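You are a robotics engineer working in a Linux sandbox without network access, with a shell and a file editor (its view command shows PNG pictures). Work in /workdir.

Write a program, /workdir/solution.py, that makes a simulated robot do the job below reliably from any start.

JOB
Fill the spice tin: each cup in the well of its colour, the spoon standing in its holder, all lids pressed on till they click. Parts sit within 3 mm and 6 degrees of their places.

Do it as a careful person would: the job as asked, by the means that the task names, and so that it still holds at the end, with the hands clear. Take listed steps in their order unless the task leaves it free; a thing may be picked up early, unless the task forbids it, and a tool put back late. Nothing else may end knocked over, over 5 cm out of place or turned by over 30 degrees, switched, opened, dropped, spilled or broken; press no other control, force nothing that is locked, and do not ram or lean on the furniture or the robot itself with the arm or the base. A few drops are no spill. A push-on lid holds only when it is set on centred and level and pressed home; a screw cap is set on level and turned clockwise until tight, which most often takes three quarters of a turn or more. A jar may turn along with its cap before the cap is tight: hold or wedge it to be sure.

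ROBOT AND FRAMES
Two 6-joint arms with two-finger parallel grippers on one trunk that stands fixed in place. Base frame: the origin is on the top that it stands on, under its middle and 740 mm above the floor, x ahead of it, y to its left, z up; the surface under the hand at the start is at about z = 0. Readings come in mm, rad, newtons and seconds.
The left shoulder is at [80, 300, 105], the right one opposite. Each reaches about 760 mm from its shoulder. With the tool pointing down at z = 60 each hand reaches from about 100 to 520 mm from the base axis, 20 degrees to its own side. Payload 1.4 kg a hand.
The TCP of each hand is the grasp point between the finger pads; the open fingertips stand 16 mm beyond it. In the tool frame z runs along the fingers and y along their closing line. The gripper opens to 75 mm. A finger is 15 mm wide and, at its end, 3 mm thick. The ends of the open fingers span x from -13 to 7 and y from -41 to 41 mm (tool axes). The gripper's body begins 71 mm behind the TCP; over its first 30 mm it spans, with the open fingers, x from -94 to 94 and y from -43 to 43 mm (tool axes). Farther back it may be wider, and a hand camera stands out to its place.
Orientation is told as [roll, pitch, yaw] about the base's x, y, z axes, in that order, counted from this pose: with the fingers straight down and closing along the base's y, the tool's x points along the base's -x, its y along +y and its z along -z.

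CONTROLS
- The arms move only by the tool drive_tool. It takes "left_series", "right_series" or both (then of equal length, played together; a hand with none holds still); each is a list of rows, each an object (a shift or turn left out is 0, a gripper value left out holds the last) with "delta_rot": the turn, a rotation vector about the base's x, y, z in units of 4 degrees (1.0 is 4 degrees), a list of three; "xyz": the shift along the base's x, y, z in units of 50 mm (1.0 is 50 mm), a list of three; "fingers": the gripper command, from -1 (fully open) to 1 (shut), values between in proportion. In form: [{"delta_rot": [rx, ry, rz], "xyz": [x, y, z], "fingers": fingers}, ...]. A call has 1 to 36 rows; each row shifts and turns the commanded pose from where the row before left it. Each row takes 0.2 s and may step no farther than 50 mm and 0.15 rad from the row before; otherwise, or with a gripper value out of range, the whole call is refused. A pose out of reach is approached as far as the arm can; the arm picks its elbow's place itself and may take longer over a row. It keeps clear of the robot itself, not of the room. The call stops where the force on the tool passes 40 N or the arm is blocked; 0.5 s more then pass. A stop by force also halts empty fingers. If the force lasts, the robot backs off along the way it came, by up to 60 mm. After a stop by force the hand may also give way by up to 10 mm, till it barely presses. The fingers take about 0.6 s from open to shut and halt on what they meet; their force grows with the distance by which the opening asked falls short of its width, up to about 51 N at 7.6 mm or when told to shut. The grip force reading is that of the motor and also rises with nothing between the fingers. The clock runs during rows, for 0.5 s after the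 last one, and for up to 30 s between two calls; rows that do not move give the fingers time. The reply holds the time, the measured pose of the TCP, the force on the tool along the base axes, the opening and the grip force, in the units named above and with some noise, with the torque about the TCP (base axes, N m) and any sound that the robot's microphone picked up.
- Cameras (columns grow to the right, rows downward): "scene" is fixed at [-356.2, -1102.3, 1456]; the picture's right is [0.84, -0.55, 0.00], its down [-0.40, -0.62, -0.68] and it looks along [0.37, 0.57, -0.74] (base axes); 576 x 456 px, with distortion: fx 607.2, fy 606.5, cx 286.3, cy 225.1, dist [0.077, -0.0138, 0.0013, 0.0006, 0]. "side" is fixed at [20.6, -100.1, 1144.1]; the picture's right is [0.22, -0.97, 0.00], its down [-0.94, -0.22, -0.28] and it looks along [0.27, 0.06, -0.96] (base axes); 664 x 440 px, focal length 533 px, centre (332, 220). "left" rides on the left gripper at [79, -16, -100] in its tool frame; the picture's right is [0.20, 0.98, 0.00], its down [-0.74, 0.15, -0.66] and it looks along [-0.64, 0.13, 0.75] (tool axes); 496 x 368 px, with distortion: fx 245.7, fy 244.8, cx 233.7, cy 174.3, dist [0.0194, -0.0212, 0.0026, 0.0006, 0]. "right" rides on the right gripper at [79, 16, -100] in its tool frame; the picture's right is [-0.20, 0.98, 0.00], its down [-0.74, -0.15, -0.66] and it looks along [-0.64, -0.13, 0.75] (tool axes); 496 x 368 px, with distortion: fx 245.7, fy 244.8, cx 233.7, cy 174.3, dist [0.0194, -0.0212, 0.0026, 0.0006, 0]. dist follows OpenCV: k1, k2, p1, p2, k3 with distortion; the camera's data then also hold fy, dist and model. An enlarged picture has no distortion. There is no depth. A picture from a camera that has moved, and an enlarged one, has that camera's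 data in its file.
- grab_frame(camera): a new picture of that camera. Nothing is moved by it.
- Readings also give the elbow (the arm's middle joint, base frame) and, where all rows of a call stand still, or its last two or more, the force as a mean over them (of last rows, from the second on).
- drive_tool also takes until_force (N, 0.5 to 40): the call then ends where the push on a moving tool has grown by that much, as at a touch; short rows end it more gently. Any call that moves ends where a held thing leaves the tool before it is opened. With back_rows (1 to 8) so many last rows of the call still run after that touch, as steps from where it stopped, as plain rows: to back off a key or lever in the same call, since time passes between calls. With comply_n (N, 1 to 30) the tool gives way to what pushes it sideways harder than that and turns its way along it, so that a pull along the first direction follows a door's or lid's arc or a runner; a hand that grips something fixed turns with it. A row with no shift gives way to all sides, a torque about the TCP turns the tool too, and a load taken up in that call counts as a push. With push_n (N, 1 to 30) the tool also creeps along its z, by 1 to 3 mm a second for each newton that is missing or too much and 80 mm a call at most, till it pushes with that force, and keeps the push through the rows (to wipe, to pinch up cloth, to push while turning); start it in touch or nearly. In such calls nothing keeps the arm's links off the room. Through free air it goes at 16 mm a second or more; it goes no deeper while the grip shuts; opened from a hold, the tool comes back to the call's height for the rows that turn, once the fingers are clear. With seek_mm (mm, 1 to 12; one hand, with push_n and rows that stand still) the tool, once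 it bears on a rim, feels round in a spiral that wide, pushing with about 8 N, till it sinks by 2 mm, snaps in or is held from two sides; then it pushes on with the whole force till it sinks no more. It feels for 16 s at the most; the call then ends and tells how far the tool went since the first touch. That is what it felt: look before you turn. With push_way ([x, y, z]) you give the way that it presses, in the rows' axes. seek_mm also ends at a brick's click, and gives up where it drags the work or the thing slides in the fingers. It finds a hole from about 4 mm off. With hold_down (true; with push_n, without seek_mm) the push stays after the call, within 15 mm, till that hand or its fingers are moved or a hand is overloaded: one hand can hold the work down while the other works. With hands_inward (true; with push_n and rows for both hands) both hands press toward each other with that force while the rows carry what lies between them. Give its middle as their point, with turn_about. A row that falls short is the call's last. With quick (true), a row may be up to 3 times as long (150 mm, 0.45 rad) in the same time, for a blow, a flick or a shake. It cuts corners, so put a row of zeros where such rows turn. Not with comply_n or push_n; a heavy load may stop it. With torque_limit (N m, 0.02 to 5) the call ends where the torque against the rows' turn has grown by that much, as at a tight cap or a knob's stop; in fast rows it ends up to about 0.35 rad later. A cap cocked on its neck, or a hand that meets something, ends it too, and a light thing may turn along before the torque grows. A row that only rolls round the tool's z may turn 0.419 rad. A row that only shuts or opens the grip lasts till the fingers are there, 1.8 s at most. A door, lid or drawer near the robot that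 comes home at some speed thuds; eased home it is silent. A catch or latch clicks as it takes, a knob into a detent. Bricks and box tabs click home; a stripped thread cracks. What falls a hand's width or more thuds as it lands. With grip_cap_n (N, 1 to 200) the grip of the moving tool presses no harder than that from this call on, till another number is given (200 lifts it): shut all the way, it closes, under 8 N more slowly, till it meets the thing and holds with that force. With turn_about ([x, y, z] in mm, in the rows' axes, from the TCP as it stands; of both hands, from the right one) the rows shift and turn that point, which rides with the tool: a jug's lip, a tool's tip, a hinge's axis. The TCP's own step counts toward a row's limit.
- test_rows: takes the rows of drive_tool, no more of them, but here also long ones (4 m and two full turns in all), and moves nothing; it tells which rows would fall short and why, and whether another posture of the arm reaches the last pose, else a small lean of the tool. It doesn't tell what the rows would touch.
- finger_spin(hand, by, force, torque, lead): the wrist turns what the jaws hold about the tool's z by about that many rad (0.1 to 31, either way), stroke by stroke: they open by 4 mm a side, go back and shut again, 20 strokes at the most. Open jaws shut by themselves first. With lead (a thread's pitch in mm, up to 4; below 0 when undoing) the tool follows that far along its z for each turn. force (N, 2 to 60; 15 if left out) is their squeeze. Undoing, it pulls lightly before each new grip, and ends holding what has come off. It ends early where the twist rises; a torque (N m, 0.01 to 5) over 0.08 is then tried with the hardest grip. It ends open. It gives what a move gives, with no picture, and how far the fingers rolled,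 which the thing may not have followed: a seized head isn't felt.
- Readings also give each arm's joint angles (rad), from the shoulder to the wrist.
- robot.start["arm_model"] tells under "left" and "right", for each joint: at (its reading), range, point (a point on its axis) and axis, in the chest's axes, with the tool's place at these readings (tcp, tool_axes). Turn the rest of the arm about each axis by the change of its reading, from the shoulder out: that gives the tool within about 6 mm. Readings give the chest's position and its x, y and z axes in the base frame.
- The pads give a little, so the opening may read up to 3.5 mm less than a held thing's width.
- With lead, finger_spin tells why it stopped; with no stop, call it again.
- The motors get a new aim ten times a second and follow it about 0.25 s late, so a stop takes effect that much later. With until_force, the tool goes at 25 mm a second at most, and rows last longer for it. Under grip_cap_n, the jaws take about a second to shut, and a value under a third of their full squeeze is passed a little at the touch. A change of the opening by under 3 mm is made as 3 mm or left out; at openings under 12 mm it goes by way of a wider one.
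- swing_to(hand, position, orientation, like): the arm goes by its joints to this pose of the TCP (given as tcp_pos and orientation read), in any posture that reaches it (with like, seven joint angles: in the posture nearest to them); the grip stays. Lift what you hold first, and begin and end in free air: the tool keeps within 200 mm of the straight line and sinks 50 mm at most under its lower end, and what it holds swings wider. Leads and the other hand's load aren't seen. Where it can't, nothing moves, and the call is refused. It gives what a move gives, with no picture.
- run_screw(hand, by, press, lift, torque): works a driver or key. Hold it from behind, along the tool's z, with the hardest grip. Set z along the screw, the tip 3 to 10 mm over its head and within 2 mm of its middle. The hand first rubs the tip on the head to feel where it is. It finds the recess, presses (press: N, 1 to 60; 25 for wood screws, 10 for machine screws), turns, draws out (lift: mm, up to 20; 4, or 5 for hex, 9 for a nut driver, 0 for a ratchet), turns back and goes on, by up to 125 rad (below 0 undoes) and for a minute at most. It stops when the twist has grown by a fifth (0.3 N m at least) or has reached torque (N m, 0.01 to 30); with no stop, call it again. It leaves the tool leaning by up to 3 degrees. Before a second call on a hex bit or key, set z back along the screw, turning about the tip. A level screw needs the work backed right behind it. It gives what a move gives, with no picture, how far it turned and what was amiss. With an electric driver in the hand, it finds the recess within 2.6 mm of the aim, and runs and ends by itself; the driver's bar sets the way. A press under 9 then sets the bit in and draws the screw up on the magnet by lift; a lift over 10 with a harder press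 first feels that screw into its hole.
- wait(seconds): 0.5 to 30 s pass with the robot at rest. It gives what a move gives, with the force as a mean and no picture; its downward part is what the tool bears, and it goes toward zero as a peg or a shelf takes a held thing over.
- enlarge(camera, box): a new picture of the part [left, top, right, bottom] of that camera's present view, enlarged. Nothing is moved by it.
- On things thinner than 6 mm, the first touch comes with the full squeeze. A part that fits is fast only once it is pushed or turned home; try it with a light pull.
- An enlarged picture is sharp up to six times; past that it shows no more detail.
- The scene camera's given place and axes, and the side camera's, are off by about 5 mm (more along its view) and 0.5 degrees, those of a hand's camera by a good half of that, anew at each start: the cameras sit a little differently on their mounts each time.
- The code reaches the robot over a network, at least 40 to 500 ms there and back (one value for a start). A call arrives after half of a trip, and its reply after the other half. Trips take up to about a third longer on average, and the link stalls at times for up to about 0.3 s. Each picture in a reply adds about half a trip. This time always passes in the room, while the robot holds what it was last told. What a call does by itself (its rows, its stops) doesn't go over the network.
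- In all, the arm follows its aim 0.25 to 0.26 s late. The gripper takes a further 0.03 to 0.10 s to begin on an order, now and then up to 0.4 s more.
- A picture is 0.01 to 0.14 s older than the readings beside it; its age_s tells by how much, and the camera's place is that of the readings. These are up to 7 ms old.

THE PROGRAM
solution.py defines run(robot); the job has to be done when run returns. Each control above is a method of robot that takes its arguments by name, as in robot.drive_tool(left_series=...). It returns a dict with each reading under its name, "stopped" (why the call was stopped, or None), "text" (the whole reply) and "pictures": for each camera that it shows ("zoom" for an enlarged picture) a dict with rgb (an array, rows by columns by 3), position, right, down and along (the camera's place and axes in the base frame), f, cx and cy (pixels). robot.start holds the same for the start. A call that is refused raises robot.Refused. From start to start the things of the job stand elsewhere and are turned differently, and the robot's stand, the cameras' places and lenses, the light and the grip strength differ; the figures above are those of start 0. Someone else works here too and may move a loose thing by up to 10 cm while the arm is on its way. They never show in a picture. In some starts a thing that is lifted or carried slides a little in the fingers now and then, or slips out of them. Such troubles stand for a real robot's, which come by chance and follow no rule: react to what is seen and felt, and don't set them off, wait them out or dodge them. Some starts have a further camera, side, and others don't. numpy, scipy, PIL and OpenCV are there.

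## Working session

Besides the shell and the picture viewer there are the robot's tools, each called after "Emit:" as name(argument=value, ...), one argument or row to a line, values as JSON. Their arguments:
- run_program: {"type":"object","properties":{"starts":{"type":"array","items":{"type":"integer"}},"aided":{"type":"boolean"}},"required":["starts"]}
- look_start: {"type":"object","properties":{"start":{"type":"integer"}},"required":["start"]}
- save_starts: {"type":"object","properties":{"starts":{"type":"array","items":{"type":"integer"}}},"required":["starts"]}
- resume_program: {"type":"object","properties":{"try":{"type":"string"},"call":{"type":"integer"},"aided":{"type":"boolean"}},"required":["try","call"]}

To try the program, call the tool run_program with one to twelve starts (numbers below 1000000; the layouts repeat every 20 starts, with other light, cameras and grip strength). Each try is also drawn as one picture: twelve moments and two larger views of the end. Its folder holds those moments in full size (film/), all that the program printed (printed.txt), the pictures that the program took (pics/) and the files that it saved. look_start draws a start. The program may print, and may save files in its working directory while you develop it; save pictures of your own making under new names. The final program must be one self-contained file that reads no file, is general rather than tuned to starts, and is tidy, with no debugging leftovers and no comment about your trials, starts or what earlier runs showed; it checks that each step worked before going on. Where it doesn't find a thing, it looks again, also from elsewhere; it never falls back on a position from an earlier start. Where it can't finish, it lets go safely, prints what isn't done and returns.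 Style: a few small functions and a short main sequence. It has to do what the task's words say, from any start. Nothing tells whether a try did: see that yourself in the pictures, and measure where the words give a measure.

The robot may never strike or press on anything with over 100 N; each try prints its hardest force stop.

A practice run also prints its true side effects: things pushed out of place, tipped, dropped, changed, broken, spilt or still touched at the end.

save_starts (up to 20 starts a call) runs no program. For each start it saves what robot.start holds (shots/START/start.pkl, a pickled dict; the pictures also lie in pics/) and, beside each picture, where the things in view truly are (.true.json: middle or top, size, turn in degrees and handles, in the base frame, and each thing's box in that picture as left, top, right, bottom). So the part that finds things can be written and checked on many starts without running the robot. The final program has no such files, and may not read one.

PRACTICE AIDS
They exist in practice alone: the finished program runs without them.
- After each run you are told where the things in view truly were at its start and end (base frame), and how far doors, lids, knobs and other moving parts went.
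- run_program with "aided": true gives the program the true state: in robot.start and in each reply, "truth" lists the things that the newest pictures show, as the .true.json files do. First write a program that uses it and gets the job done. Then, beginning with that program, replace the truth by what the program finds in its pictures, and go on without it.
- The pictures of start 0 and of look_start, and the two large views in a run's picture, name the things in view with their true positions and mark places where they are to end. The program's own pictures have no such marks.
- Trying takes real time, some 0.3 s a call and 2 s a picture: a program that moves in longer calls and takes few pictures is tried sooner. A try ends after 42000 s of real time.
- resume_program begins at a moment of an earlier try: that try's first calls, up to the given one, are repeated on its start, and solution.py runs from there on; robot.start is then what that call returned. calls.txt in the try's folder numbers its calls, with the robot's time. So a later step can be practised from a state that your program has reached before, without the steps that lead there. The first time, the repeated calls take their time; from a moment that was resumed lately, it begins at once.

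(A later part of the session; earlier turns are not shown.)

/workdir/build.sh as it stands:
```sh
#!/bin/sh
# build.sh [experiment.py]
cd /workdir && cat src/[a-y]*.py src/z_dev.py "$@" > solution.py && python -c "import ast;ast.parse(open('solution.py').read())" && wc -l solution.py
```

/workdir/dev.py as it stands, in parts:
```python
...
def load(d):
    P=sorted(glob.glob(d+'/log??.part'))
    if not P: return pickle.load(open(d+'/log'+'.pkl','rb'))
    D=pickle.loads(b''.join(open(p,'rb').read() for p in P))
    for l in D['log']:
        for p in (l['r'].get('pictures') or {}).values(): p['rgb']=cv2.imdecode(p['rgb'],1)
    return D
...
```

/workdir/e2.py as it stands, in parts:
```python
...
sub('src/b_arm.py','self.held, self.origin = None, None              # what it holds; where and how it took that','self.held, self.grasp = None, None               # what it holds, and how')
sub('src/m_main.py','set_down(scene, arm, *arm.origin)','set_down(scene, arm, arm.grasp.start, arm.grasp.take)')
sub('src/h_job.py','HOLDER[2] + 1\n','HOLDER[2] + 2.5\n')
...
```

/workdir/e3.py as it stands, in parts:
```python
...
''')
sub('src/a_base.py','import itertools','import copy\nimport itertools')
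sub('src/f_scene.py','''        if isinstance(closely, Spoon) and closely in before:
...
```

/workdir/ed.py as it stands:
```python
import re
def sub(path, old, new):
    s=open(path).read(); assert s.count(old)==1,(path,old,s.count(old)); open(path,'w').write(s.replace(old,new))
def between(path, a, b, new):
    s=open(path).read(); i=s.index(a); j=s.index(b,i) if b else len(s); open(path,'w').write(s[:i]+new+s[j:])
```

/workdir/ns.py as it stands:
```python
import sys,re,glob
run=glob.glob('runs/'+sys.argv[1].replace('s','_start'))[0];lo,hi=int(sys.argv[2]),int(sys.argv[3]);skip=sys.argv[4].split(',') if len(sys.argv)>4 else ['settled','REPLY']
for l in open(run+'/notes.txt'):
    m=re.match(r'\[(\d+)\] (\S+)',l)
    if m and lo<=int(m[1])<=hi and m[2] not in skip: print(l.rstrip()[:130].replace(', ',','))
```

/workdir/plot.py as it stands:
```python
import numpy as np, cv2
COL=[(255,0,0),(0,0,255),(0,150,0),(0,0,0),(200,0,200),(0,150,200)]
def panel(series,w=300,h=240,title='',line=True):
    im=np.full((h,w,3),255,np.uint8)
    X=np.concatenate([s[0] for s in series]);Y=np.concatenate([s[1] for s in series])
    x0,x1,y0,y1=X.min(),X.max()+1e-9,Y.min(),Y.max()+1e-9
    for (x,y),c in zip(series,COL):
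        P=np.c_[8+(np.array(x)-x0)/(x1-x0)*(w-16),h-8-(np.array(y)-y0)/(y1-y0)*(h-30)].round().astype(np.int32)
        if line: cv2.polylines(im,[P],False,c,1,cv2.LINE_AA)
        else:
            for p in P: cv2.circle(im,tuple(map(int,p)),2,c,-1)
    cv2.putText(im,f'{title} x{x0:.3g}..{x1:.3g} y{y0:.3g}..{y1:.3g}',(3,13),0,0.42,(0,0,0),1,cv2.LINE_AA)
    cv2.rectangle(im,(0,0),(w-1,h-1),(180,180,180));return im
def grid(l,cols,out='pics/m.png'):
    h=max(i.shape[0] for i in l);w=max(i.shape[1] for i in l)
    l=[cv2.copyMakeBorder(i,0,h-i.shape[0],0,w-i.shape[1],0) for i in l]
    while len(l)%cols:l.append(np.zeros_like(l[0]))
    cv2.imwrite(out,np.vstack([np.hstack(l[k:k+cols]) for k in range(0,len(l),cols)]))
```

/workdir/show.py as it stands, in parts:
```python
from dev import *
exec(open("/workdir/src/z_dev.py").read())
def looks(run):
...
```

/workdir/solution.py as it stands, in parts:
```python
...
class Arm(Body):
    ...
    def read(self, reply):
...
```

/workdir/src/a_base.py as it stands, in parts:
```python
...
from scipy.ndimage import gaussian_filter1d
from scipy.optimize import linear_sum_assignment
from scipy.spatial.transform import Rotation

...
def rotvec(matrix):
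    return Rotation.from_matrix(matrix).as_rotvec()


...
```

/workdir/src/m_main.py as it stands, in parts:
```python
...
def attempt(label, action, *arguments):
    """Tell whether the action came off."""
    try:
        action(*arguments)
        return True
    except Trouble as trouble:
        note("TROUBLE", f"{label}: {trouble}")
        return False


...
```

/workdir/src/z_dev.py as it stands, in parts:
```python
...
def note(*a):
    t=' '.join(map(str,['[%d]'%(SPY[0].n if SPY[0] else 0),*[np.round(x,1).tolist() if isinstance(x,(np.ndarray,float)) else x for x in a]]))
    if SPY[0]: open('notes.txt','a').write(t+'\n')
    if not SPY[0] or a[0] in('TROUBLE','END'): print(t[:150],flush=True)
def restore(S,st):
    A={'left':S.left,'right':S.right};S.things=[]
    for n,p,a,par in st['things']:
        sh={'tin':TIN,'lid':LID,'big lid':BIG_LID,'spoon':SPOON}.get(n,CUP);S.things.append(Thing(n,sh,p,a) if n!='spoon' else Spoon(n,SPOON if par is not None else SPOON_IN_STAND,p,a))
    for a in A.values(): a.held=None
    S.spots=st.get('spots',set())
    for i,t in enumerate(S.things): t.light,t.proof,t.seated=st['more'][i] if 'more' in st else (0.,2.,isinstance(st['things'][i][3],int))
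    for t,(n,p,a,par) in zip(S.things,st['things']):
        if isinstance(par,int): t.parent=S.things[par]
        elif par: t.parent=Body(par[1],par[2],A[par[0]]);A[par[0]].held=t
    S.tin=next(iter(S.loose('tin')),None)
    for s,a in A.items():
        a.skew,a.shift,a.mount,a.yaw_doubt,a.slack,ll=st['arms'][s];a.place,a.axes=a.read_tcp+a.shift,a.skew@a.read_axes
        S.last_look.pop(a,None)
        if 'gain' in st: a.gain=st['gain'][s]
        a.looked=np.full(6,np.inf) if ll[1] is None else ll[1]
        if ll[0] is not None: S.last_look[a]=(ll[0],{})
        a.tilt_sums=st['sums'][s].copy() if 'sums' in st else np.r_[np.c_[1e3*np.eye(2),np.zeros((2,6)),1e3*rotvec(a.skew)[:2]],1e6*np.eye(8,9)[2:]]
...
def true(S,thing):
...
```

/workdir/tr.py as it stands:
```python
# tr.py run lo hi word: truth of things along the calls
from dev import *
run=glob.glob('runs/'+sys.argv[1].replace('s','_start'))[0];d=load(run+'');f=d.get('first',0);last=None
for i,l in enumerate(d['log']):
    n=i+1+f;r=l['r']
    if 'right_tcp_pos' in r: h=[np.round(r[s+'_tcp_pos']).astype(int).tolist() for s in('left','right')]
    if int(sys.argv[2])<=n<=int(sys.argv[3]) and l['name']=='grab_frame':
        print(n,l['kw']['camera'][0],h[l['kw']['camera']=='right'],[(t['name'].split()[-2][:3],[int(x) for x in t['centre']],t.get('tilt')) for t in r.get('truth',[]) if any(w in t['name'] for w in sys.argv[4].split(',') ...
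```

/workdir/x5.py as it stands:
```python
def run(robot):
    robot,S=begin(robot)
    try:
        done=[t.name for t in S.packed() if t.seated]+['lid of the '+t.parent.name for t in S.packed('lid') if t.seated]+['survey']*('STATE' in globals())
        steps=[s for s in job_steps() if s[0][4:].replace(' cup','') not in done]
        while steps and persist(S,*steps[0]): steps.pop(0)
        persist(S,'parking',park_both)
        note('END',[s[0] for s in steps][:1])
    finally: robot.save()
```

View /workdir/pics/m.jpg

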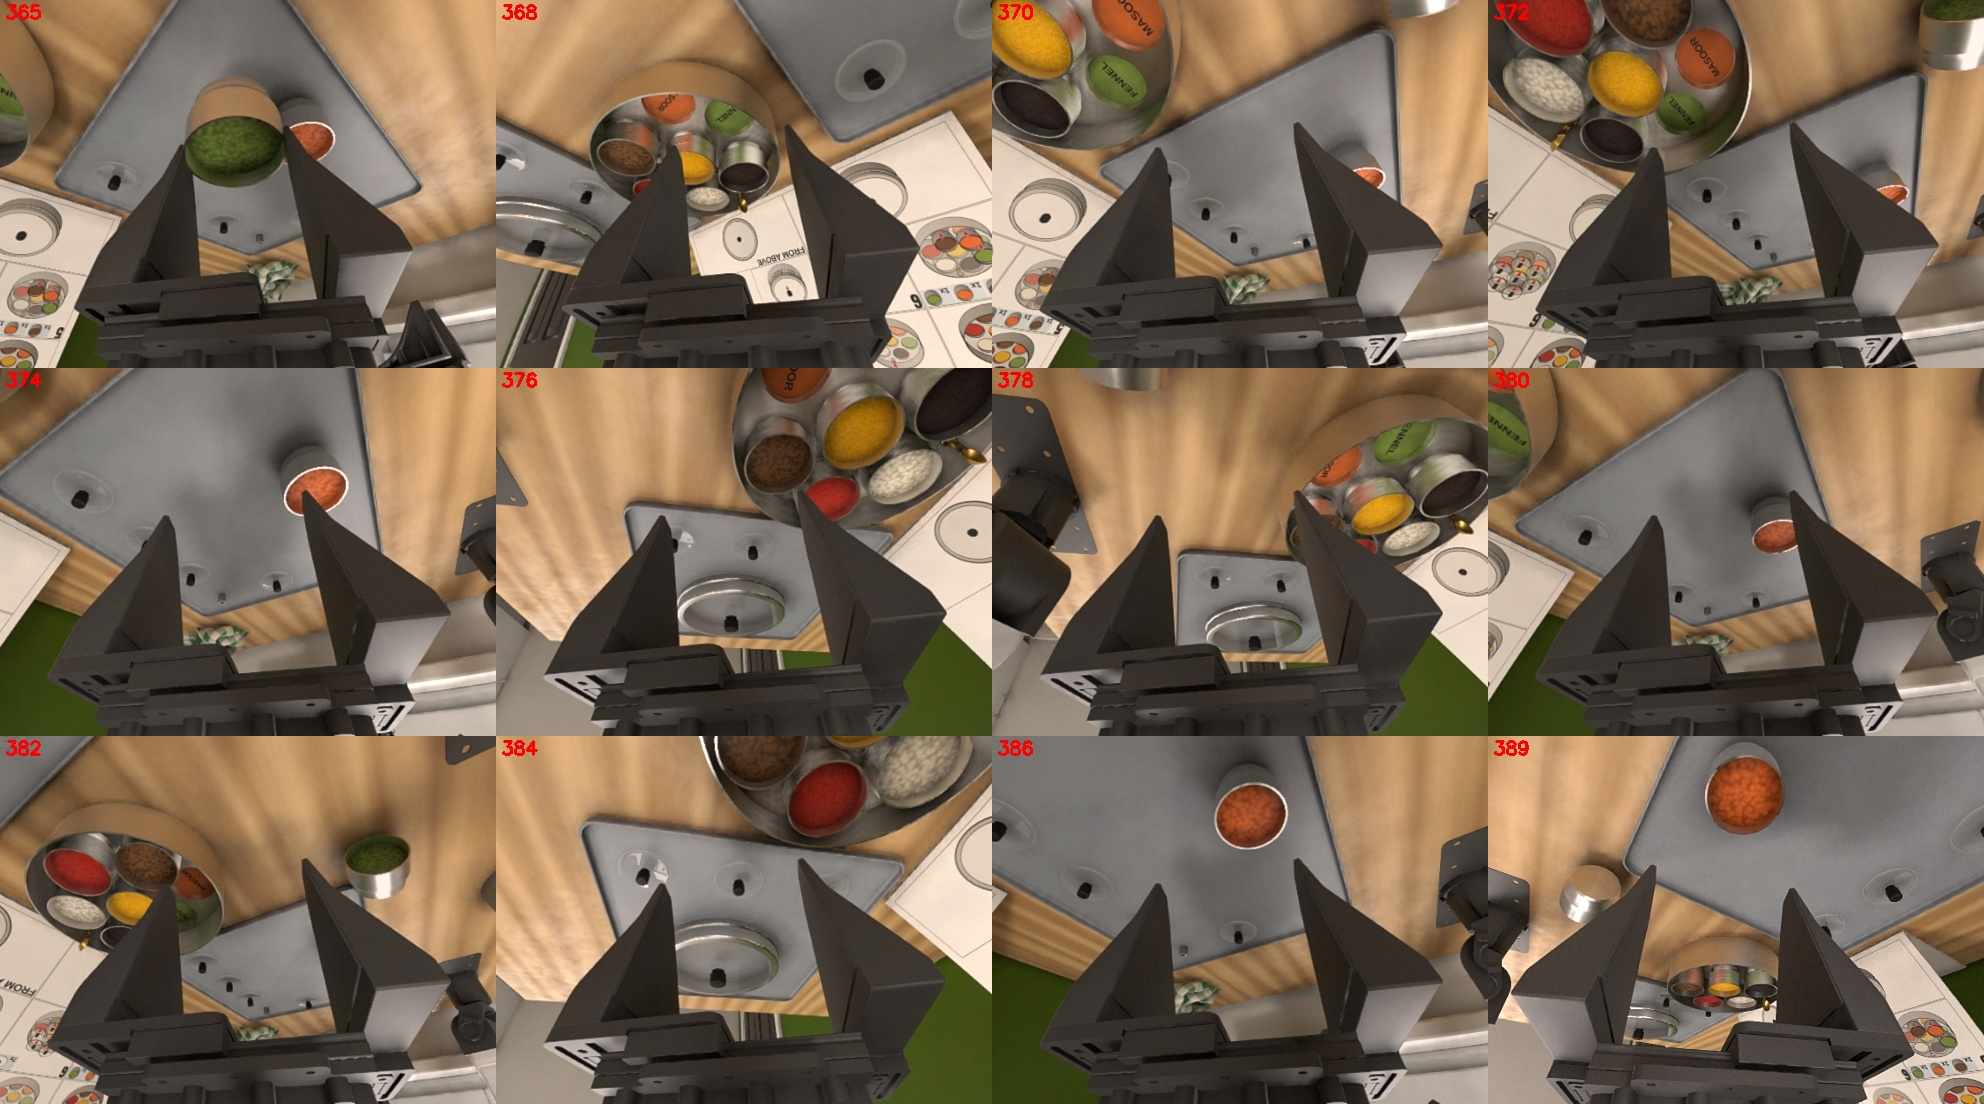

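```bash
cd /workdir && cat > t16.py <<'E'
from show import *
import glob,os
for p in sorted(glob.glob('runs/0[23]*/log00.part')):
    run=p.split('/')[1]
    if run<'029' or (len(sys.argv)>1 and not run.startswith(sys.argv[1])): continue
    d=load('runs/'+run);last=None;out=[];n=0
    for i,l in enumerate(d['log']):
        if l['r'].get('stopped') and 'left the tool' in l['r']['stopped']: out.append('%d OUT %s row%s/%d'%(i+1,last and last[0],l['r']['stopped'][14:17],len(list(l['kw'].values())[0])))
        if l['state']:
            h=[(n_,par) for n_,p,a,par in l['state']['things'] if isinstance(par,tuple)]
            if h and last and last[0]==h[0][0]:
                dp=h[0][1][1]-last[1][1];dr=np.degrees(rotvec(h[0][1][2]@last[1][2].T))
                if np.abs(dp).max()>2.2 or np.abs(dr).max()>3: out.append('%d %s %s %s'%(j+1,last[0],dp.round(0).astype(int).tolist(),dr.round(0).astype(int).tolist()))
            n+=bool(h and not last)
            last=h[0] if h else None;j=i
    print(run,n,'picks:','; '.join(out[:12]))
E
python t16.py
```

```text
029_start22 27 picks: 72 spoon [-3, 0, -1] [0, -1, 0]; 82 spoon [-3, -1, -2] [-1, 0, 0]
029_start25 1 picks: 78 spoon [3, -1, 2] [0, 1, 0]; 88 spoon [-4, 0, -3] [0, 1, 0]; 161 spoon [-11, 2, -9] [0, 0, -1]; 238 spoon [-3, 1, -3] [0, 0, 0]; 251 spoon [7, -2, 7] [0, -1, 2]; 265 spoon [3, -2, 3] [-1, 0, 3]; 279 spoon [-8, 2, -7] [0, -1, -1]
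029_start28 26 picks: 68 spoon [-3, 0, -1] [0, 0, 0]; 862 OUT big lid row 6 /12
029_start29 3 picks: 
029_start37 22 picks: 
029_start39 26 picks: 68 spoon [-3, 0, -1] [0, -1, 0]; 136 turmeric [0, -2, 0] [0, 0, 0]; 203 urad [1, -3, -1] [0, 0, 0]; 234 mustard [1, -3, -1] [0, 0, 0]; 294 chilli [0, -3, 0] [-1, 0, 0]; 333 OUT cumin row 10/10; 349 cumin [0, -2, 0] [0, 0, 0]; 401 fennel [0, -3, 0] [0, 0, 0]; 455 masoor [-1, -3, 0] [-1, 1, 0]; 495 lid [-1, -3, 0] [1, 0, 0]; 539 lid [-1, -2, 0] [1, 0, 0]; 575 lid [0, -2, 0] [1, 1, 0]
030_start21 21 picks: 68 spoon [-2, 0, -1] [0, 0, 0]; 102 spoon [-2, -1, -2] [0, 0, 0]
030_start25 24 picks: 179 OUT urad row 6 /10
030_start26 1 picks: 90 spoon [-8, 0, -7] [0, 0, 0]; 96 spoon [-5, 1, -5] [0, 0, 0]; 101 spoon [-2, 0, -2] [0, 1, 0]; 153 spoon [-4, 1, -4] [0, 0, 0]; 168 spoon [6, 0, 6] [0, -1, 0]; 265 spoon [-5, 0, -5] [0, 0, 0]; 280 spoon [3, 0, 3] [0, -1, 0]; 335 spoon [3, 0, 3] [0, 0, 0]; 355 spoon [-3, 1, -3] [0, 0, 0]
030_start29 8 picks: 235 mustard [3, 0, 4] [0, 0, 0]; 366 OUT fennel row 13/19
030_start31 25 picks: 75 spoon [-3, 0, -1] [0, 0, 0]; 790 lid [-2, 0, 1] [-1, 0, 0]
030_start36 25 picks: 68 spoon [-3, 0, -1] [0, 0, 0]
```

```bash
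cd /workdir
./build.sh x5.py && python -c "import ast;ast.parse(open('solution.py').read())" && python whyw.py 1 030s26:92 && df -h /workdir | tail -1 && du -sh runs
```

```text
1538 solution.py
92 [0.85] seek [-1.4 -3.5 -0.3] foot [80.6 -4.9 56.1] [-0.4  0.2] mid [80.5 -4.8] pinch [-4.3 -0.1  6.2] [[81.0, -3.6, 56.0, 1]]
/dev/vda        252G  4.2G   78G   6% /
2.7G	runs
```

Emit:
run_program(
  starts=[26,23,32,34,35,38],
  aided=true,
)

```text
start 26: the program ran to its end; ended at 1240 s after 773 calls; force stops 0; side effects: none; picture: runs/031_start26/film.png
truly, at the start (base frame, mm): round spice tin middle [384.0, -300.0, 25.0], turned -88.0 degrees; little brass spoon middle [439.0, 176.0, 30.0], turned -87.0 degrees; mustard cup middle [245.0, -111.0, 25.0], turned -87.0 degrees; masoor cup middle [240.0, -19.0, 25.0], turned -87.0 degrees; turmeric cup middle [236.0, 73.0, 25.0], turned -87.0 degrees; fennel cup middle [231.0, 165.0, 25.0], turned -87.0 degrees; cumin cup middle [349.0, -105.0, 25.0], turned -87.0 degrees; chilli cup middle [344.0, -14.0, 25.0], turned -87.0 degrees; urad cup middle [339.0, 78.0, 25.0], turned -87.0 degrees; clear cup lid middle [335.0, 170.0, 16.0], turned -87.0 degrees; clear cup lid middle [453.0, -100.0, 16.0], turned -87.0 degrees; clear cup lid middle [448.0, -8.0, 16.0], turned -87.0 degrees; clear cup lid middle [443.0, 84.0, 16.0], turned -87.0 degrees; clear cup lid middle [243.0, -489.0, 16.0], turned -90.0 degrees; clear cup lid middle [347.0, -488.0, 16.0], turned -90.0 degrees; clear cup lid middle [451.0, -488.0, 16.0], turned -90.0 degrees
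truly, at the end (base frame, mm): round spice tin middle [386.0, -300.0, 25.0], turned -89.0 degrees; little brass spoon middle [466.0, -299.0, 38.0], turned -174.0 degrees; mustard cup middle [437.0, -268.0, 25.0], turned -82.0 degrees; masoor cup middle [332.0, -270.0, 25.0], turned -171.0 degrees; turmeric cup middle [385.0, -301.0, 25.0], turned -155.0 degrees; fennel cup middle [384.0, -240.0, 25.0], turned 147.0 degrees; cumin cup middle [333.0, -333.0, 25.0], turned -107.0 degrees; chilli cup middle [388.0, -362.0, 25.0], turned -61.0 degrees; urad cup middle [440.0, -330.0, 25.0], turned -149.0 degrees; clear cup lid middle [333.0, -333.0, 53.0], turned 165.0 degrees; clear cup lid middle [440.0, -330.0, 53.0], turned -119.0 degrees; clear cup lid middle [388.0, -362.0, 53.0], turned -135.0 degrees; clear cup lid middle [384.0, -240.0, 53.0], turned -169.0 degrees; clear cup lid middle [332.0, -270.0, 53.0], turned -35.0 degrees; clear cup lid middle [385.0, -301.0, 53.0], turned -54.0 degrees; clear cup lid middle [437.0, -268.0, 53.0], turned -60.0 degrees
[773] END []

start 23: the program ran to its end; ended at 1748 s after 871 calls; force stops 0; side effects: none; picture: runs/031_start23/film.png
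truly, at the start (base frame, mm): round spice tin middle [388.0, -107.0, 25.0], turned -91.0 degrees; little brass spoon middle [445.0, 349.0, 30.0], turned -89.0 degrees; mustard cup middle [240.0, 71.0, 25.0], turned -89.0 degrees; masoor cup middle [239.0, 163.0, 25.0], turned -89.0 degrees; turmeric cup middle [238.0, 255.0, 25.0], turned -89.0 degrees; fennel cup middle [237.0, 347.0, 25.0], turned -89.0 degrees; cumin cup middle [344.0, 72.0, 25.0], turned -89.0 degrees; chilli cup middle [343.0, 164.0, 25.0], turned -89.0 degrees; urad cup middle [342.0, 256.0, 25.0], turned -89.0 degrees; clear cup lid middle [341.0, 348.0, 16.0], turned -89.0 degrees; clear cup lid middle [448.0, 73.0, 16.0], turned -89.0 degrees; clear cup lid middle [447.0, 165.0, 16.0], turned -89.0 degrees; clear cup lid middle [446.0, 257.0, 16.0], turned -89.0 degrees; clear cup lid middle [251.0, -276.0, 16.0], turned -90.0 degrees; clear cup lid middle [355.0, -277.0, 16.0], turned -90.0 degrees; clear cup lid middle [459.0, -277.0, 16.0], turned -90.0 degrees
truly, at the end (base frame, mm): round spice tin middle [389.0, -107.0, 25.0], turned -91.0 degrees; little brass spoon middle [472.0, -109.0, 38.0], turned -39.0 degrees; mustard cup middle [443.0, -78.0, 25.0], turned -105.0 degrees; masoor cup middle [337.0, -76.0, 25.0], turned 169.0 degrees; turmeric cup middle [389.0, -107.0, 25.0], turned 168.0 degrees; fennel cup middle [390.0, -45.0, 25.0], turned -142.0 degrees; cumin cup middle [336.0, -137.0, 25.0], turned -129.0 degrees; chilli cup middle [387.0, -169.0, 25.0], turned 126.0 degrees; urad cup middle [441.0, -139.0, 25.0], turned 138.0 degrees; clear cup lid middle [337.0, -76.0, 53.0], turned 167.0 degrees; clear cup lid middle [387.0, -169.0, 53.0], turned -173.0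 degrees; clear cup lid middle [336.0, -137.0, 53.0], turned -178.0 degrees; clear cup lid middle [390.0, -45.0, 53.0], turned 179.0 degrees; clear cup lid middle [389.0, -107.0, 53.0], turned -62.0 degrees; clear cup lid middle [441.0, -139.0, 53.0], turned -73.0 degrees; clear cup lid middle [443.0, -78.0, 53.0], turned -60.0 degrees
[291] TROUBLE the chilli cup: the chilli is not to be seen
[871] END []

start 32: the program ran to its end; ended at 1343 s after 870 calls; force stops 0; side effects: none; picture: runs/031_start32/film.png
truly, at the start (base frame, mm): round spice tin middle [375.0, -151.0, 25.0], turned -96.0 degrees; little brass spoon middle [455.0, 309.0, 30.0], turned -95.0 degrees; mustard cup middle [225.0, 51.0, 25.0], turned -95.0 degrees; masoor cup middle [233.0, 142.0, 25.0], turned -95.0 degrees; turmeric cup middle [240.0, 234.0, 25.0], turned -95.0 degrees; fennel cup middle [247.0, 326.0, 25.0], turned -95.0 degrees; cumin cup middle [329.0, 42.0, 25.0], turned -95.0 degrees; chilli cup middle [336.0, 134.0, 25.0], turned -95.0 degrees; urad cup middle [344.0, 226.0, 25.0], turned -95.0 degrees; clear cup lid middle [351.0, 318.0, 16.0], turned -95.0 degrees; clear cup lid middle [433.0, 34.0, 16.0], turned -95.0 degrees; clear cup lid middle [440.0, 126.0, 16.0], turned -95.0 degrees; clear cup lid middle [447.0, 218.0, 16.0], turned -95.0 degrees; clear cup lid middle [249.0, -339.0, 16.0], turned -90.0 degrees; clear cup lid middle [353.0, -338.0, 16.0], turned -90.0 degrees; clear cup lid middle [457.0, -337.0, 16.0], turned -90.0 degrees
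truly, at the end (base frame, mm): round spice tin middle [377.0, -151.0, 25.0], turned -97.0 degrees; little brass spoon middle [459.0, -161.0, 38.0], turned -56.0 degrees; mustard cup middle [432.0, -127.0, 25.0], turned -117.0 degrees; masoor cup middle [328.0, -115.0, 25.0], turned 158.0 degrees; turmeric cup middle [377.0, -152.0, 25.0], turned -171.0 degrees; fennel cup middle [385.0, -90.0, 25.0], turned -144.0 degrees; cumin cup middle [320.0, -175.0, 25.0], turned -139.0 degrees; chilli cup middle [370.0, -213.0, 25.0], turned -134.0 degrees; urad cup middle [425.0, -188.0, 25.0], turned 128.0 degrees; clear cup lid middle [328.0, -115.0, 53.0], turned 155.0 degrees; clear cup lid middle [370.0, -213.0, 53.0], turned -120.0 degrees; clear cup lid middle [320.0, -175.0, 53.0], turned 176.0 degrees; clear cup lid middle [385.0, -90.0, 53.0], turned 171.0 degrees; clear cup lid middle [425.0, -188.0, 53.0], turned -56.0 degrees; clear cup lid middle [377.0, -152.0, 53.0], turned -56.0 degrees; clear cup lid middle [432.0, -127.0, 53.0], turned -58.0 degrees
[152] TROUBLE the turmeric cup: stopped in row 11 (right hand): the held thing left the tool; the commanded pose is now the measured one
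[212] TROUBLE the urad cup: the urad does not sit right
[254] TROUBLE the chilli cup: stopped in row 9 (left hand): the held thing left the tool; the commanded pose is now the measured one
[870] END []

start 34: the program ran to its end; ended at 1561 s after 917 calls; force stops 0; side effects: none; picture: runs/031_start34/film.png
truly, at the start (base frame, mm): round spice tin middle [385.0, -101.0, 25.0], turned -89.0 degrees; little brass spoon middle [456.0, 367.0, 30.0], turned -92.0 degrees; mustard cup middle [240.0, 97.0, 25.0], turned -92.0 degrees; masoor cup middle [242.0, 189.0, 25.0], turned -92.0 degrees; turmeric cup middle [245.0, 281.0, 25.0], turned -92.0 degrees; fennel cup middle [248.0, 373.0, 25.0], turned -92.0 degrees; cumin cup middle [344.0, 94.0, 25.0], turned -92.0 degrees; chilli cup middle [346.0, 186.0, 25.0], turned -92.0 degrees; urad cup middle [349.0, 278.0, 25.0], turned -92.0 degrees; clear cup lid middle [352.0, 370.0, 16.0], turned -92.0 degrees; clear cup lid middle [448.0, 91.0, 16.0], turned -92.0 degrees; clear cup lid middle [450.0, 183.0, 16.0], turned -92.0 degrees; clear cup lid middle [453.0, 275.0, 16.0], turned -92.0 degrees; clear cup lid middle [246.0, -290.0, 16.0], turned -88.0 degrees; clear cup lid middle [350.0, -285.0, 16.0], turned -88.0 degrees; clear cup lid middle [454.0, -281.0, 16.0], turned -88.0 degrees
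truly, at the end (base frame, mm): round spice tin middle [388.0, -103.0, 25.0], turned -90.0 degrees; little brass spoon middle [470.0, -103.0, 38.0], turned -31.0 degrees; mustard cup middle [441.0, -72.0, 25.0], turned -107.0 degrees; masoor cup middle [336.0, -73.0, 25.0], turned 133.0 degrees; turmeric cup middle [390.0, -104.0, 25.0], turned 163.0 degrees; fennel cup middle [388.0, -43.0, 25.0], turned -137.0 degrees; cumin cup middle [336.0, -134.0, 25.0], turned -127.0 degrees; chilli cup middle [388.0, -164.0, 25.0], turned -136.0 degrees; urad cup middle [441.0, -133.0, 25.0], turned 162.0 degrees; clear cup lid middle [336.0, -73.0, 53.0], turned 159.0 degrees; clear cup lid middle [388.0, -164.0, 53.0], turned -179.0 degrees; clear cup lid middle [336.0, -134.0, 53.0], turned -180.0 degrees; clear cup lid middle [388.0, -43.0, 53.0], turned 175.0 degrees; clear cup lid middle [390.0, -104.0, 53.0], turned -53.0 degrees; clear cup lid middle [441.0, -133.0, 53.0], turned -67.0 degrees; clear cup lid middle [441.0, -72.0, 53.0], turned -60.0 degrees
[917] END []

start 35: the program ran to its end; ended at 1648 s after 969 calls; force stops 0; side effects: none; picture: runs/031_start35/film.png
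truly, at the start (base frame, mm): round spice tin middle [383.0, -100.0, 25.0], turned -87.0 degrees; little brass spoon middle [442.0, 367.0, 30.0], turned -86.0 degrees; mustard cup middle [253.0, 77.0, 25.0], turned -86.0 degrees; masoor cup middle [247.0, 169.0, 25.0], turned -86.0 degrees; turmeric cup middle [240.0, 260.0, 25.0], turned -86.0 degrees; fennel cup middle [234.0, 352.0, 25.0], turned -86.0 degrees; cumin cup middle [357.0, 84.0, 25.0], turned -86.0 degrees; chilli cup middle [350.0, 176.0, 25.0], turned -86.0 degrees; urad cup middle [344.0, 268.0, 25.0], turned -86.0 degrees; clear cup lid middle [338.0, 359.0, 16.0], turned -86.0 degrees; clear cup lid middle [460.0, 91.0, 16.0], turned -86.0 degrees; clear cup lid middle [454.0, 183.0, 16.0], turned -86.0 degrees; clear cup lid middle [448.0, 275.0, 16.0], turned -86.0 degrees; clear cup lid middle [254.0, -275.0, 16.0], turned -91.0 degrees; clear cup lid middle [358.0, -276.0, 16.0], turned -91.0 degrees; clear cup lid middle [462.0, -278.0, 16.0], turned -91.0 degrees
truly, at the end (base frame, mm): round spice tin middle [384.0, -100.0, 25.0], turned -88.0 degrees; little brass spoon middle [465.0, -96.0, 38.0], turned -32.0 degrees; mustard cup middle [436.0, -67.0, 25.0], turned -92.0 degrees; masoor cup middle [329.0, -70.0, 25.0], turned 148.0 degrees; turmeric cup middle [384.0, -99.0, 25.0], turned 66.0 degrees; fennel cup middle [383.0, -38.0, 25.0], turned -148.0 degrees; cumin cup middle [333.0, -133.0, 25.0], turned -171.0 degrees; chilli cup middle [386.0, -161.0, 25.0], turned -120.0 degrees; urad cup middle [438.0, -128.0, 25.0], turned 146.0 degrees; clear cup lid middle [329.0, -70.0, 53.0], turned 167.0 degrees; clear cup lid middle [386.0, -161.0, 53.0], turned -171.0 degrees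; clear cup lid middle [333.0, -133.0, 53.0], turned -172.0 degrees; clear cup lid middle [383.0, -38.0, 53.0], turned 180.0 degrees; clear cup lid middle [384.0, -99.0, 53.0], turned -73.0 degrees; clear cup lid middle [438.0, -128.0, 53.0], turned -72.0 degrees; clear cup lid middle [436.0, -67.0, 53.0], turned -64.0 degrees
[156] TROUBLE the turmeric cup: the turmeric is not to be seen
[735] TROUBLE the lid of the cumin cup: the lid is not to be seen
[969] END []

start 38: the program ran to its end; ended at 1319 s after 868 calls; force stops 0; side effects: none; picture: runs/031_start38/film.png
truly, at the start (base frame, mm): round spice tin middle [382.0, -113.0, 25.0], turned -92.0 degrees; little brass spoon middle [443.0, 346.0, 30.0], turned -90.0 degrees; mustard cup middle [236.0, 69.0, 25.0], turned -90.0 degrees; masoor cup middle [235.0, 161.0, 25.0], turned -90.0 degrees; turmeric cup middle [235.0, 253.0, 25.0], turned -90.0 degrees; fennel cup middle [235.0, 345.0, 25.0], turned -90.0 degrees; cumin cup middle [340.0, 70.0, 25.0], turned -90.0 degrees; chilli cup middle [339.0, 162.0, 25.0], turned -90.0 degrees; urad cup middle [339.0, 254.0, 25.0], turned -90.0 degrees; clear cup lid middle [339.0, 346.0, 16.0], turned -90.0 degrees; clear cup lid middle [444.0, 70.0, 16.0], turned -90.0 degrees; clear cup lid middle [443.0, 162.0, 16.0], turned -90.0 degrees; clear cup lid middle [443.0, 254.0, 16.0], turned -90.0 degrees; clear cup lid middle [234.0, -294.0, 16.0], turned -89.0 degrees; clear cup lid middle [338.0, -291.0, 16.0], turned -89.0 degrees; clear cup lid middle [442.0, -289.0, 16.0], turned -89.0 degrees
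truly, at the end (base frame, mm): round spice tin middle [386.0, -113.0, 25.0], turned -92.0 degrees; little brass spoon middle [467.0, -116.0, 38.0], turned -38.0 degrees; mustard cup middle [440.0, -83.0, 25.0], turned -107.0 degrees; masoor cup middle [334.0, -82.0, 25.0], turned 145.0 degrees; turmeric cup middle [385.0, -114.0, 25.0], turned -125.0 degrees; fennel cup middle [387.0, -52.0, 25.0], turned -142.0 degrees; cumin cup middle [331.0, -142.0, 25.0], turned -130.0 degrees; chilli cup middle [383.0, -174.0, 25.0], turned -129.0 degrees; urad cup middle [437.0, -145.0, 25.0], turned 137.0 degrees; clear cup lid middle [334.0, -82.0, 53.0], turned 163.0 degrees; clear cup lid middle [383.0, -174.0, 53.0], turned -174.0 degrees; clear cup lid middle [331.0, -142.0, 53.0], turned -175.0 degrees; clear cup lid middle [387.0, -52.0, 53.0], turned 178.0 degrees; clear cup lid middle [437.0, -145.0, 53.0], turned -56.0 degrees; clear cup lid middle [385.0, -114.0, 53.0], turned -61.0 degrees; clear cup lid middle [440.0, -83.0, 53.0], turned -61.0 degrees
[118] TROUBLE the turmeric cup: the turmeric is not where it was
[868] END []
```

View /workdir/runs/031_start32/film.png

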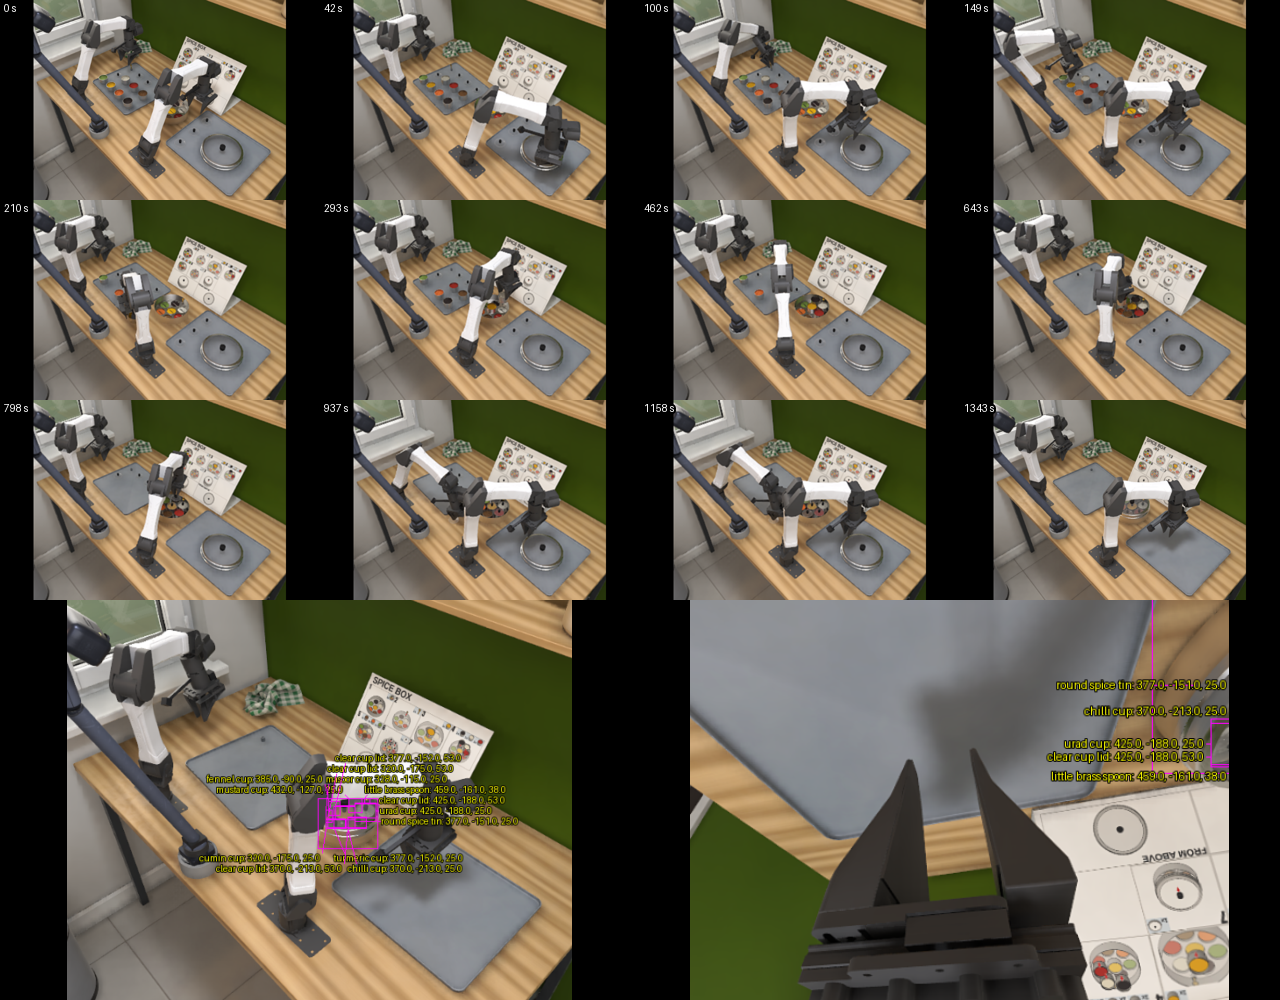

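```bash
cd /workdir && python ns.py 031s32 148 222 | cut -c1-170; python tr.py 031s32 150 158 turm,tin;  python tr.py 031s32 250 260 chil
```

```text
[148] lifted [-0.7,-0.2,-1.3] [-0.5,0.2,0.1]
[151] top [2.1,-3.6,77.6] [0.0,0.9]
[152] TROUBLE the turmeric cup: stopped in row 11 (right hand): the held thing left the tool; the commanded pose is now the measur
[158] seated turmeric [0.1,-0.2,0.0] 0.8 TRUE [0.1,-1.0] z4 t0
[158] DONE the turmeric cup
[158] relay urad [353.5,235.8,4.0] [180.0,-60.0,0.0] 10 left
[162] hover urad [-1.6,0.9,0.0] 10 [7.5,14.5,-0.0]
[165] over urad [-0.6,0.7,15.0] -0.2
[166] down [-6.1,-0.5,-6.5]
[171] gripped 55.2 [1.3,-0.4,-1.7] [0.2,-0.2,-0.0]
[173] lifted [1.6,-0.1,-1.7] [0.3,-0.4,-0.1]
[180] fetch urad [180.5,-56.4,0.0] 10
[184] hover urad [-3.0,0.6,0.0] 10 [-0.0,-0.0,-2.2]
[187] over urad [-0.4,-0.1,18.9] -2.1
[188] down [-1.6,1.2,-0.6]
[191] gripped 55.2 [-1.3,-0.2,-1.2] [0.2,-0.2,-0.0]
[193] lifted [-1.3,-0.2,-1.0] [-0.0,-0.0,0.0]
[196] top [-0.3,-3.7,78.8] [0.6,0.2]
[201] mouth [0.4,-1.7,11.7] [0.5,0.2] TRUE [54.7,-32.5] z15 t0
[205] mouth [-0.1,-0.4,14.7] [0.1,0.1] TRUE [53.5,-30.6] z18 t0
[208] sunk [-1.4,-0.7,0.5] [-0.1,0.3] [1.2,-0.5,5.0] TRUE [51.6,-31.8] z4 t0
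[212] seated urad [-3.2,-3.9,-3.4] 4.8 TRUE [51.6,-31.8] z4 t0
[212] TROUBLE the urad cup: the urad does not sit right
[215] seated urad [-1.3,-1.7,0.3] 0.2 TRUE [51.6,-31.8] z4 t0
[215] DONE the urad cup
[215] fetch mustard [222.2,51.4,4.0] 10
[218] hover mustard [-0.3,-1.8,-0.0] 10 [-0.0,-0.0,-3.7]
[221] over mustard [-0.2,-1.6,20.7] -3.1
[222] down [-1.1,-1.3,-0.5]
150 r [374, -153, 127] [('spi', [375, -151, 25], 0), ('tur', [378, -151, 103], 1)]
155 r [372, -153, 125] [('spi', [375, -151, 25], 0), ('tur', [375, -152, 25], 0)]
157 r [327, -173, 144] [('spi', [375, -151, 25], 0), ('tur', [375, -152, 25], 0)]
252 l [334, 127, 52] [('chi', [336, 134, 25], 0)]
256 l [332, 129, 123] [('chi', [336, 137, 25], 0)]
258 l [334, 130, 126] [('chi', [336, 137, 25], 0)]
```

```bash
cd /workdir; python t16.py 031; cat x5.py; cat > t17.py <<'E'
from show import *
d=load('runs/031_start32');print([t for t in d['log'][150]['r']['truth']][:3]); print({t['name'] for l in d['log'] for t in l['r'].get('truth',[])})
E
python t17.py
```

```text
031_start23 24 picks: 68 spoon [-2, 0, -1] [0, 0, 0]; 637 lid [0, 0, 2] [0, 0, 0]
031_start26 19 picks: 584 lid [1, 0, -2] [1, 0, 0]
031_start32 24 picks: 72 spoon [-2, 0, -1] [0, 0, 0]; 152 OUT turmeric row 11/15; 254 OUT chilli row 9 /10
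031_start34 25 picks: 
031_start35 26 picks: 68 spoon [-3, 0, -1] [0, -1, 0]
031_start38 25 picks: 72 spoon [-3, 0, -1] [0, 0, 0]
def run(robot):
    robot,S=begin(robot)
    try:
        done=[t.name for t in S.packed() if t.seated]+['lid of the '+t.parent.name for t in S.packed('lid') if t.seated]+['survey']*('STATE' in globals())
        steps=[s for s in job_steps() if s[0][4:].replace(' cup','') not in done]
        while steps and persist(S,*steps[0]): steps.pop(0)
        persist(S,'parking',park_both)
        note('END',[s[0] for s in steps][:1])
    finally: robot.save()
[{'name': 'round spice tin', 'centre': [375.0, -151.0, 25.0], 'size': [192.0, 192.0, 50.0], 'yaw': -96.0, 'tilt': 0, 'foot_top_z': [0.0, 50.0]}, {'name': 'little brass spoon', 'centre': [456.0, -160.0, 38.0], 'size': [15.0, 6.0, 53.0], 'yaw': -33.0, 'tilt': 0, 'foot_top_z': [12.0, 65.0]}, {'name': 'mustard cup', 'centre': [225.0, 51.0, 25.0], 'size': [56.0, 56.0, 42.0], 'yaw': -95.0, 'tilt': 0, 'foot_top_z': [4.0, 46.0]}]
{'cumin cup', 'mustard cup', 'little brass spoon', 'masoor cup', 'clear cup lid', 'fennel cup', 'chilli cup', 'urad cup', 'big window lid', 'round spice tin', 'turmeric cup'}
```

```bash
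cd /workdir && cat mkstate.py; python ns.py 030s29 345 366 | cut -c1-150; sed -n 350,356p runs/030_start29/calls.txt | cut -c1-100
```

```text
"""mkstate.py RUN CALL -> state.py ; resume at CALL (the next call must be a grab_frame)"""
from dev import *
d=load(f'/workdir/runs/{sys.argv[1]}');n=int(sys.argv[2]);l=d['log'][n-d.get('first',0)]
assert l['state'],l['name']
st=dict(call=n,state=l['state'],start={k:v for k,v in d['start'].items() if k not in('pictures','truth')})
open('/workdir/state.py','w').write('import base64\nSTATE=pickle.loads(base64.b64decode(%r))\n'%base64.b64encode(pickle.dumps(st)))
[345] lifted [-0.3,-0.4,-0.6] [-0.2,-0.3,0.0]
[352] fetch fennel [246.4,-44.1,4.0] 10
[356] hover fennel [-4.7,-7.6,-0.0] 10 [-0.0,8.3,0.6]
[359] over fennel [-0.4,-2.2,17.5] 0.2
[360] down [-0.1,-2.2,0.5]
[363] gripped 55.0 [0.7,-0.3,-0.4] [0.2,-0.2,-0.0]
[365] lifted [1.0,-0.3,-0.4] [0.3,-0.2,-0.1]
[366] TROUBLE the fennel cup: stopped in row 13 (right hand): the held thing left the tool; the commanded pose is now the measured
350 634.5 s drive_tool
351 634.8 s grab_frame
352 635.2 s enlarge
353 640.5 s drive_tool
354 644.8 s drive_tool
355 645.0 s grab_frame
356 645.5 s enlarge
```

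```bash
cd /workdir && python - <<'E'
from dev import *
d=load('runs/030_start29');C=[(l['name'],l['kw']) for l in d['log'][360:366]]
import json
C=json.loads(json.dumps(C,default=float));C[0][1]['grip_cap_n']=200
open('solution.py','w').write('C=%r\n'%C+'''
def run(robot):
    for n,k in C+[("grab_frame",{"camera":"right"})]:
        r=getattr(robot,n)(**k)
        print(n,r.get("stopped"),r.get("right_grip_width"),r.get("right_gripper_force"),r.get("right_tcp_pos"),[(t["centre"],t["tilt"]) for t in r.get("truth",[]) if "fennel" in t["name"]])
''')
E
```

```text
(no output)
```

Emit:
resume_program(
  try="030_start29",
  call=360,
  aided=true,
)

```text
start 29: the program ran to its end; ended at 662 s after 7 calls; force stops 0; side effects: none; picture: runs/032_start29/film.png
truly, at the start (base frame, mm): round spice tin middle [404.0, -248.0, 25.0], turned -88.0 degrees; little brass spoon middle [464.0, 210.0, 30.0], turned -92.0 degrees; mustard cup middle [243.0, -56.0, 25.0], turned -92.0 degrees; masoor cup middle [247.0, 36.0, 25.0], turned -92.0 degrees; turmeric cup middle [251.0, 127.0, 25.0], turned -92.0 degrees; fennel cup middle [255.0, 219.0, 25.0], turned -92.0 degrees; cumin cup middle [347.0, -61.0, 25.0], turned -92.0 degrees; chilli cup middle [351.0, 31.0, 25.0], turned -92.0 degrees; urad cup middle [355.0, 123.0, 25.0], turned -92.0 degrees; clear cup lid middle [359.0, 215.0, 16.0], turned -92.0 degrees; clear cup lid middle [451.0, -65.0, 16.0], turned -92.0 degrees; clear cup lid middle [455.0, 27.0, 16.0], turned -92.0 degrees; clear cup lid middle [459.0, 118.0, 16.0], turned -92.0 degrees; clear cup lid middle [260.0, -425.0, 16.0], turned -90.0 degrees; clear cup lid middle [364.0, -425.0, 16.0], turned -90.0 degrees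; clear cup lid middle [468.0, -425.0, 16.0], turned -90.0 degrees
truly, at the end (base frame, mm): round spice tin middle [404.0, -248.0, 25.0], turned -88.0 degrees; little brass spoon middle [487.0, -245.0, 38.0], turned -172.0 degrees; mustard cup middle [455.0, -215.0, 25.0], turned -98.0 degrees; masoor cup middle [247.0, 36.0, 25.0], turned -92.0 degrees; turmeric cup middle [403.0, -247.0, 25.0], turned -148.0 degrees; fennel cup middle [309.0, -136.0, 27.0], turned -149.0 degrees; cumin cup middle [351.0, -280.0, 25.0], turned -118.0 degrees; chilli cup middle [406.0, -309.0, 25.0], turned -65.0 degrees; urad cup middle [458.0, -277.0, 25.0], turned -162.0 degrees; clear cup lid middle [359.0, 215.0, 16.0], turned -92.0 degrees; clear cup lid middle [451.0, -65.0, 16.0], turned -92.0 degrees; clear cup lid middle [455.0, 27.0, 16.0], turned -92.0 degrees; clear cup lid middle [459.0, 118.0, 16.0], turned -92.0 degrees; clear cup lid middle [260.0, -425.0, 16.0], turned -90.0 degrees; clear cup lid middle [364.0, -425.0, 16.0], turned -90.0 degrees; clear cup lid middle [468.0, -425.0, 16.0], turned -90.0 degrees
drive_tool None 54.8 54.7 [242.0, -62.5, 52.6] [([245.0, -56.0, 25.0], 0)]
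grab_frame None None None None [([245.0, -56.0, 25.0], 0)]
enlarge None None None None [([245.0, -56.0, 25.0], 0)]
drive_tool None 54.8 54.4 [243.5, -62.5, 124.5] [([245.0, -56.0, 96.0], 1)]
grab_frame None None None None [([245.0, -56.0, 96.0], 1)]
drive_tool stopped in row 13 (right hand): the held thing left the tool; the commanded pose is now the measured one 0.0 42.1 [354.8, -147.6, 129.1] [([309.0, -136.0, 27.0], 20)]
grab_frame None None None None [([309.0, -136.0, 27.0], 20)]
```

```bash
cd /workdir && python - <<'E'
from ed import *
sub('src/a_base.py','from scipy.optimize import linear_sum_assignment\n','')
sub('src/m_main.py','note("TROUBLE", f"{label}: {trouble}")','report(f"Trouble with {label}: {trouble}")')
sub('src/z_dev.py','def restore(S,st):','def report(t): note("TROUBLE",t[13:])\ndef restore(S,st):')
E
cat > final.sh <<'E'
#!/bin/bash
# final build: sources without the dev notes
cd /workdir
cat src/[a-y]*.py | grep -v '^ *note(' | sed 's/ report(/ print(/' | python -c "import sys;print(sys.stdin.read().rstrip())" > ${1:-solution.py}
python -c "import ast;ast.parse(open('${1:-solution.py}').read())" && wc -l ${1:-solution.py}
grep -n -e 'note(' -e 'true(' -e truth ${1:-solution.py}; awk 'length>120{print FNR": "$0}' ${1:-solution.py}
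E
chmod +x final.sh; ./final.sh; python -m pyflakes solution.py; grep -c . dev.py; cat dev.py | head -30
```

```text
1446 solution.py
800:         """Fit from at least so many guesses, and from more while the match is poor: edges can be taken for each other."""
863:             if apart(known.place, thing.place) < (reach if known.name == thing.name else 28 * (known.shape is thing.shape)):
928:     near = [each for each in scene.things if each is not thing and apart(each.pose()[0], foot) < 170 + each.shape.radius]
1193:     for arm, place, axes in sorted(stations, key=lambda each: apart(each[1], scene.last_seen.get(name, scene.right.place))):
1207:     return min(scene.known(name), key=lambda thing: apart(thing.place, scene.right.chain.base) - 300 * min(thing.proof, 1.5))
42
import pickle,glob,json,sys,time
for _f in sorted(glob.glob('/workdir/src/[a-y]*.py')): exec(compile(open(_f).read(),_f,'exec'))
from plot import grid
def load(d):
    P=sorted(glob.glob(d+'/log??.part'))
    if not P: return pickle.load(open(d+'/log'+'.pkl','rb'))
    D=pickle.loads(b''.join(open(p,'rb').read() for p in P))
    for l in D['log']:
        for p in (l['r'].get('pictures') or {}).values(): p['rgb']=cv2.imdecode(p['rgb'],1)
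    return D
class Fake:
    def __init__(s,start): s.start=start
def frames(run,tag=None):
    """yield (arms, side, picture, entry) along a Spy log"""
    d=load(f'/workdir/runs/{run}');F=Fake(d['start']);A={s:Arm(F,s) for s in('left','right')}
    for l in d['log']:
        r=l['r']
        if 'left_tcp_pos' in r:
            for a in A.values(): a.read(r)
        if r.get('pictures') and (tag is None or l['tag']==tag): yield A,l['kw']['camera'],list(r['pictures'].values())[0],l
def overlay(view,things,s=2,gamma=.7,others=()):
    im=cv2.resize((255*view.rgb**gamma).astype(np.uint8)[...,::-1],None,fx=s,fy=s,interpolation=cv2.INTER_CUBIC)
    for t in things:
        P,_=open_edges(view,t,list(things)+list(others))
        for u in view.pixels(P): cv2.circle(im,(int(round((u[0]+.5)*s-.5)),int(round((u[1]+.5)*s-.5))),1 if s>2 else 0,(0,255,0),-1)
    cs,_=cv2.findContours(cv2.resize(view.free,None,fx=s,fy=s).astype(np.uint8),cv2.RETR_LIST,cv2.CHAIN_APPROX_SIMPLE);cv2.drawContours(im,cs,-1,(255,0,255),1)
    return im
def truth(n):
    T=[]
    for c in ('scene','side','left','right'):
python3.13: No module named pyflakes
```

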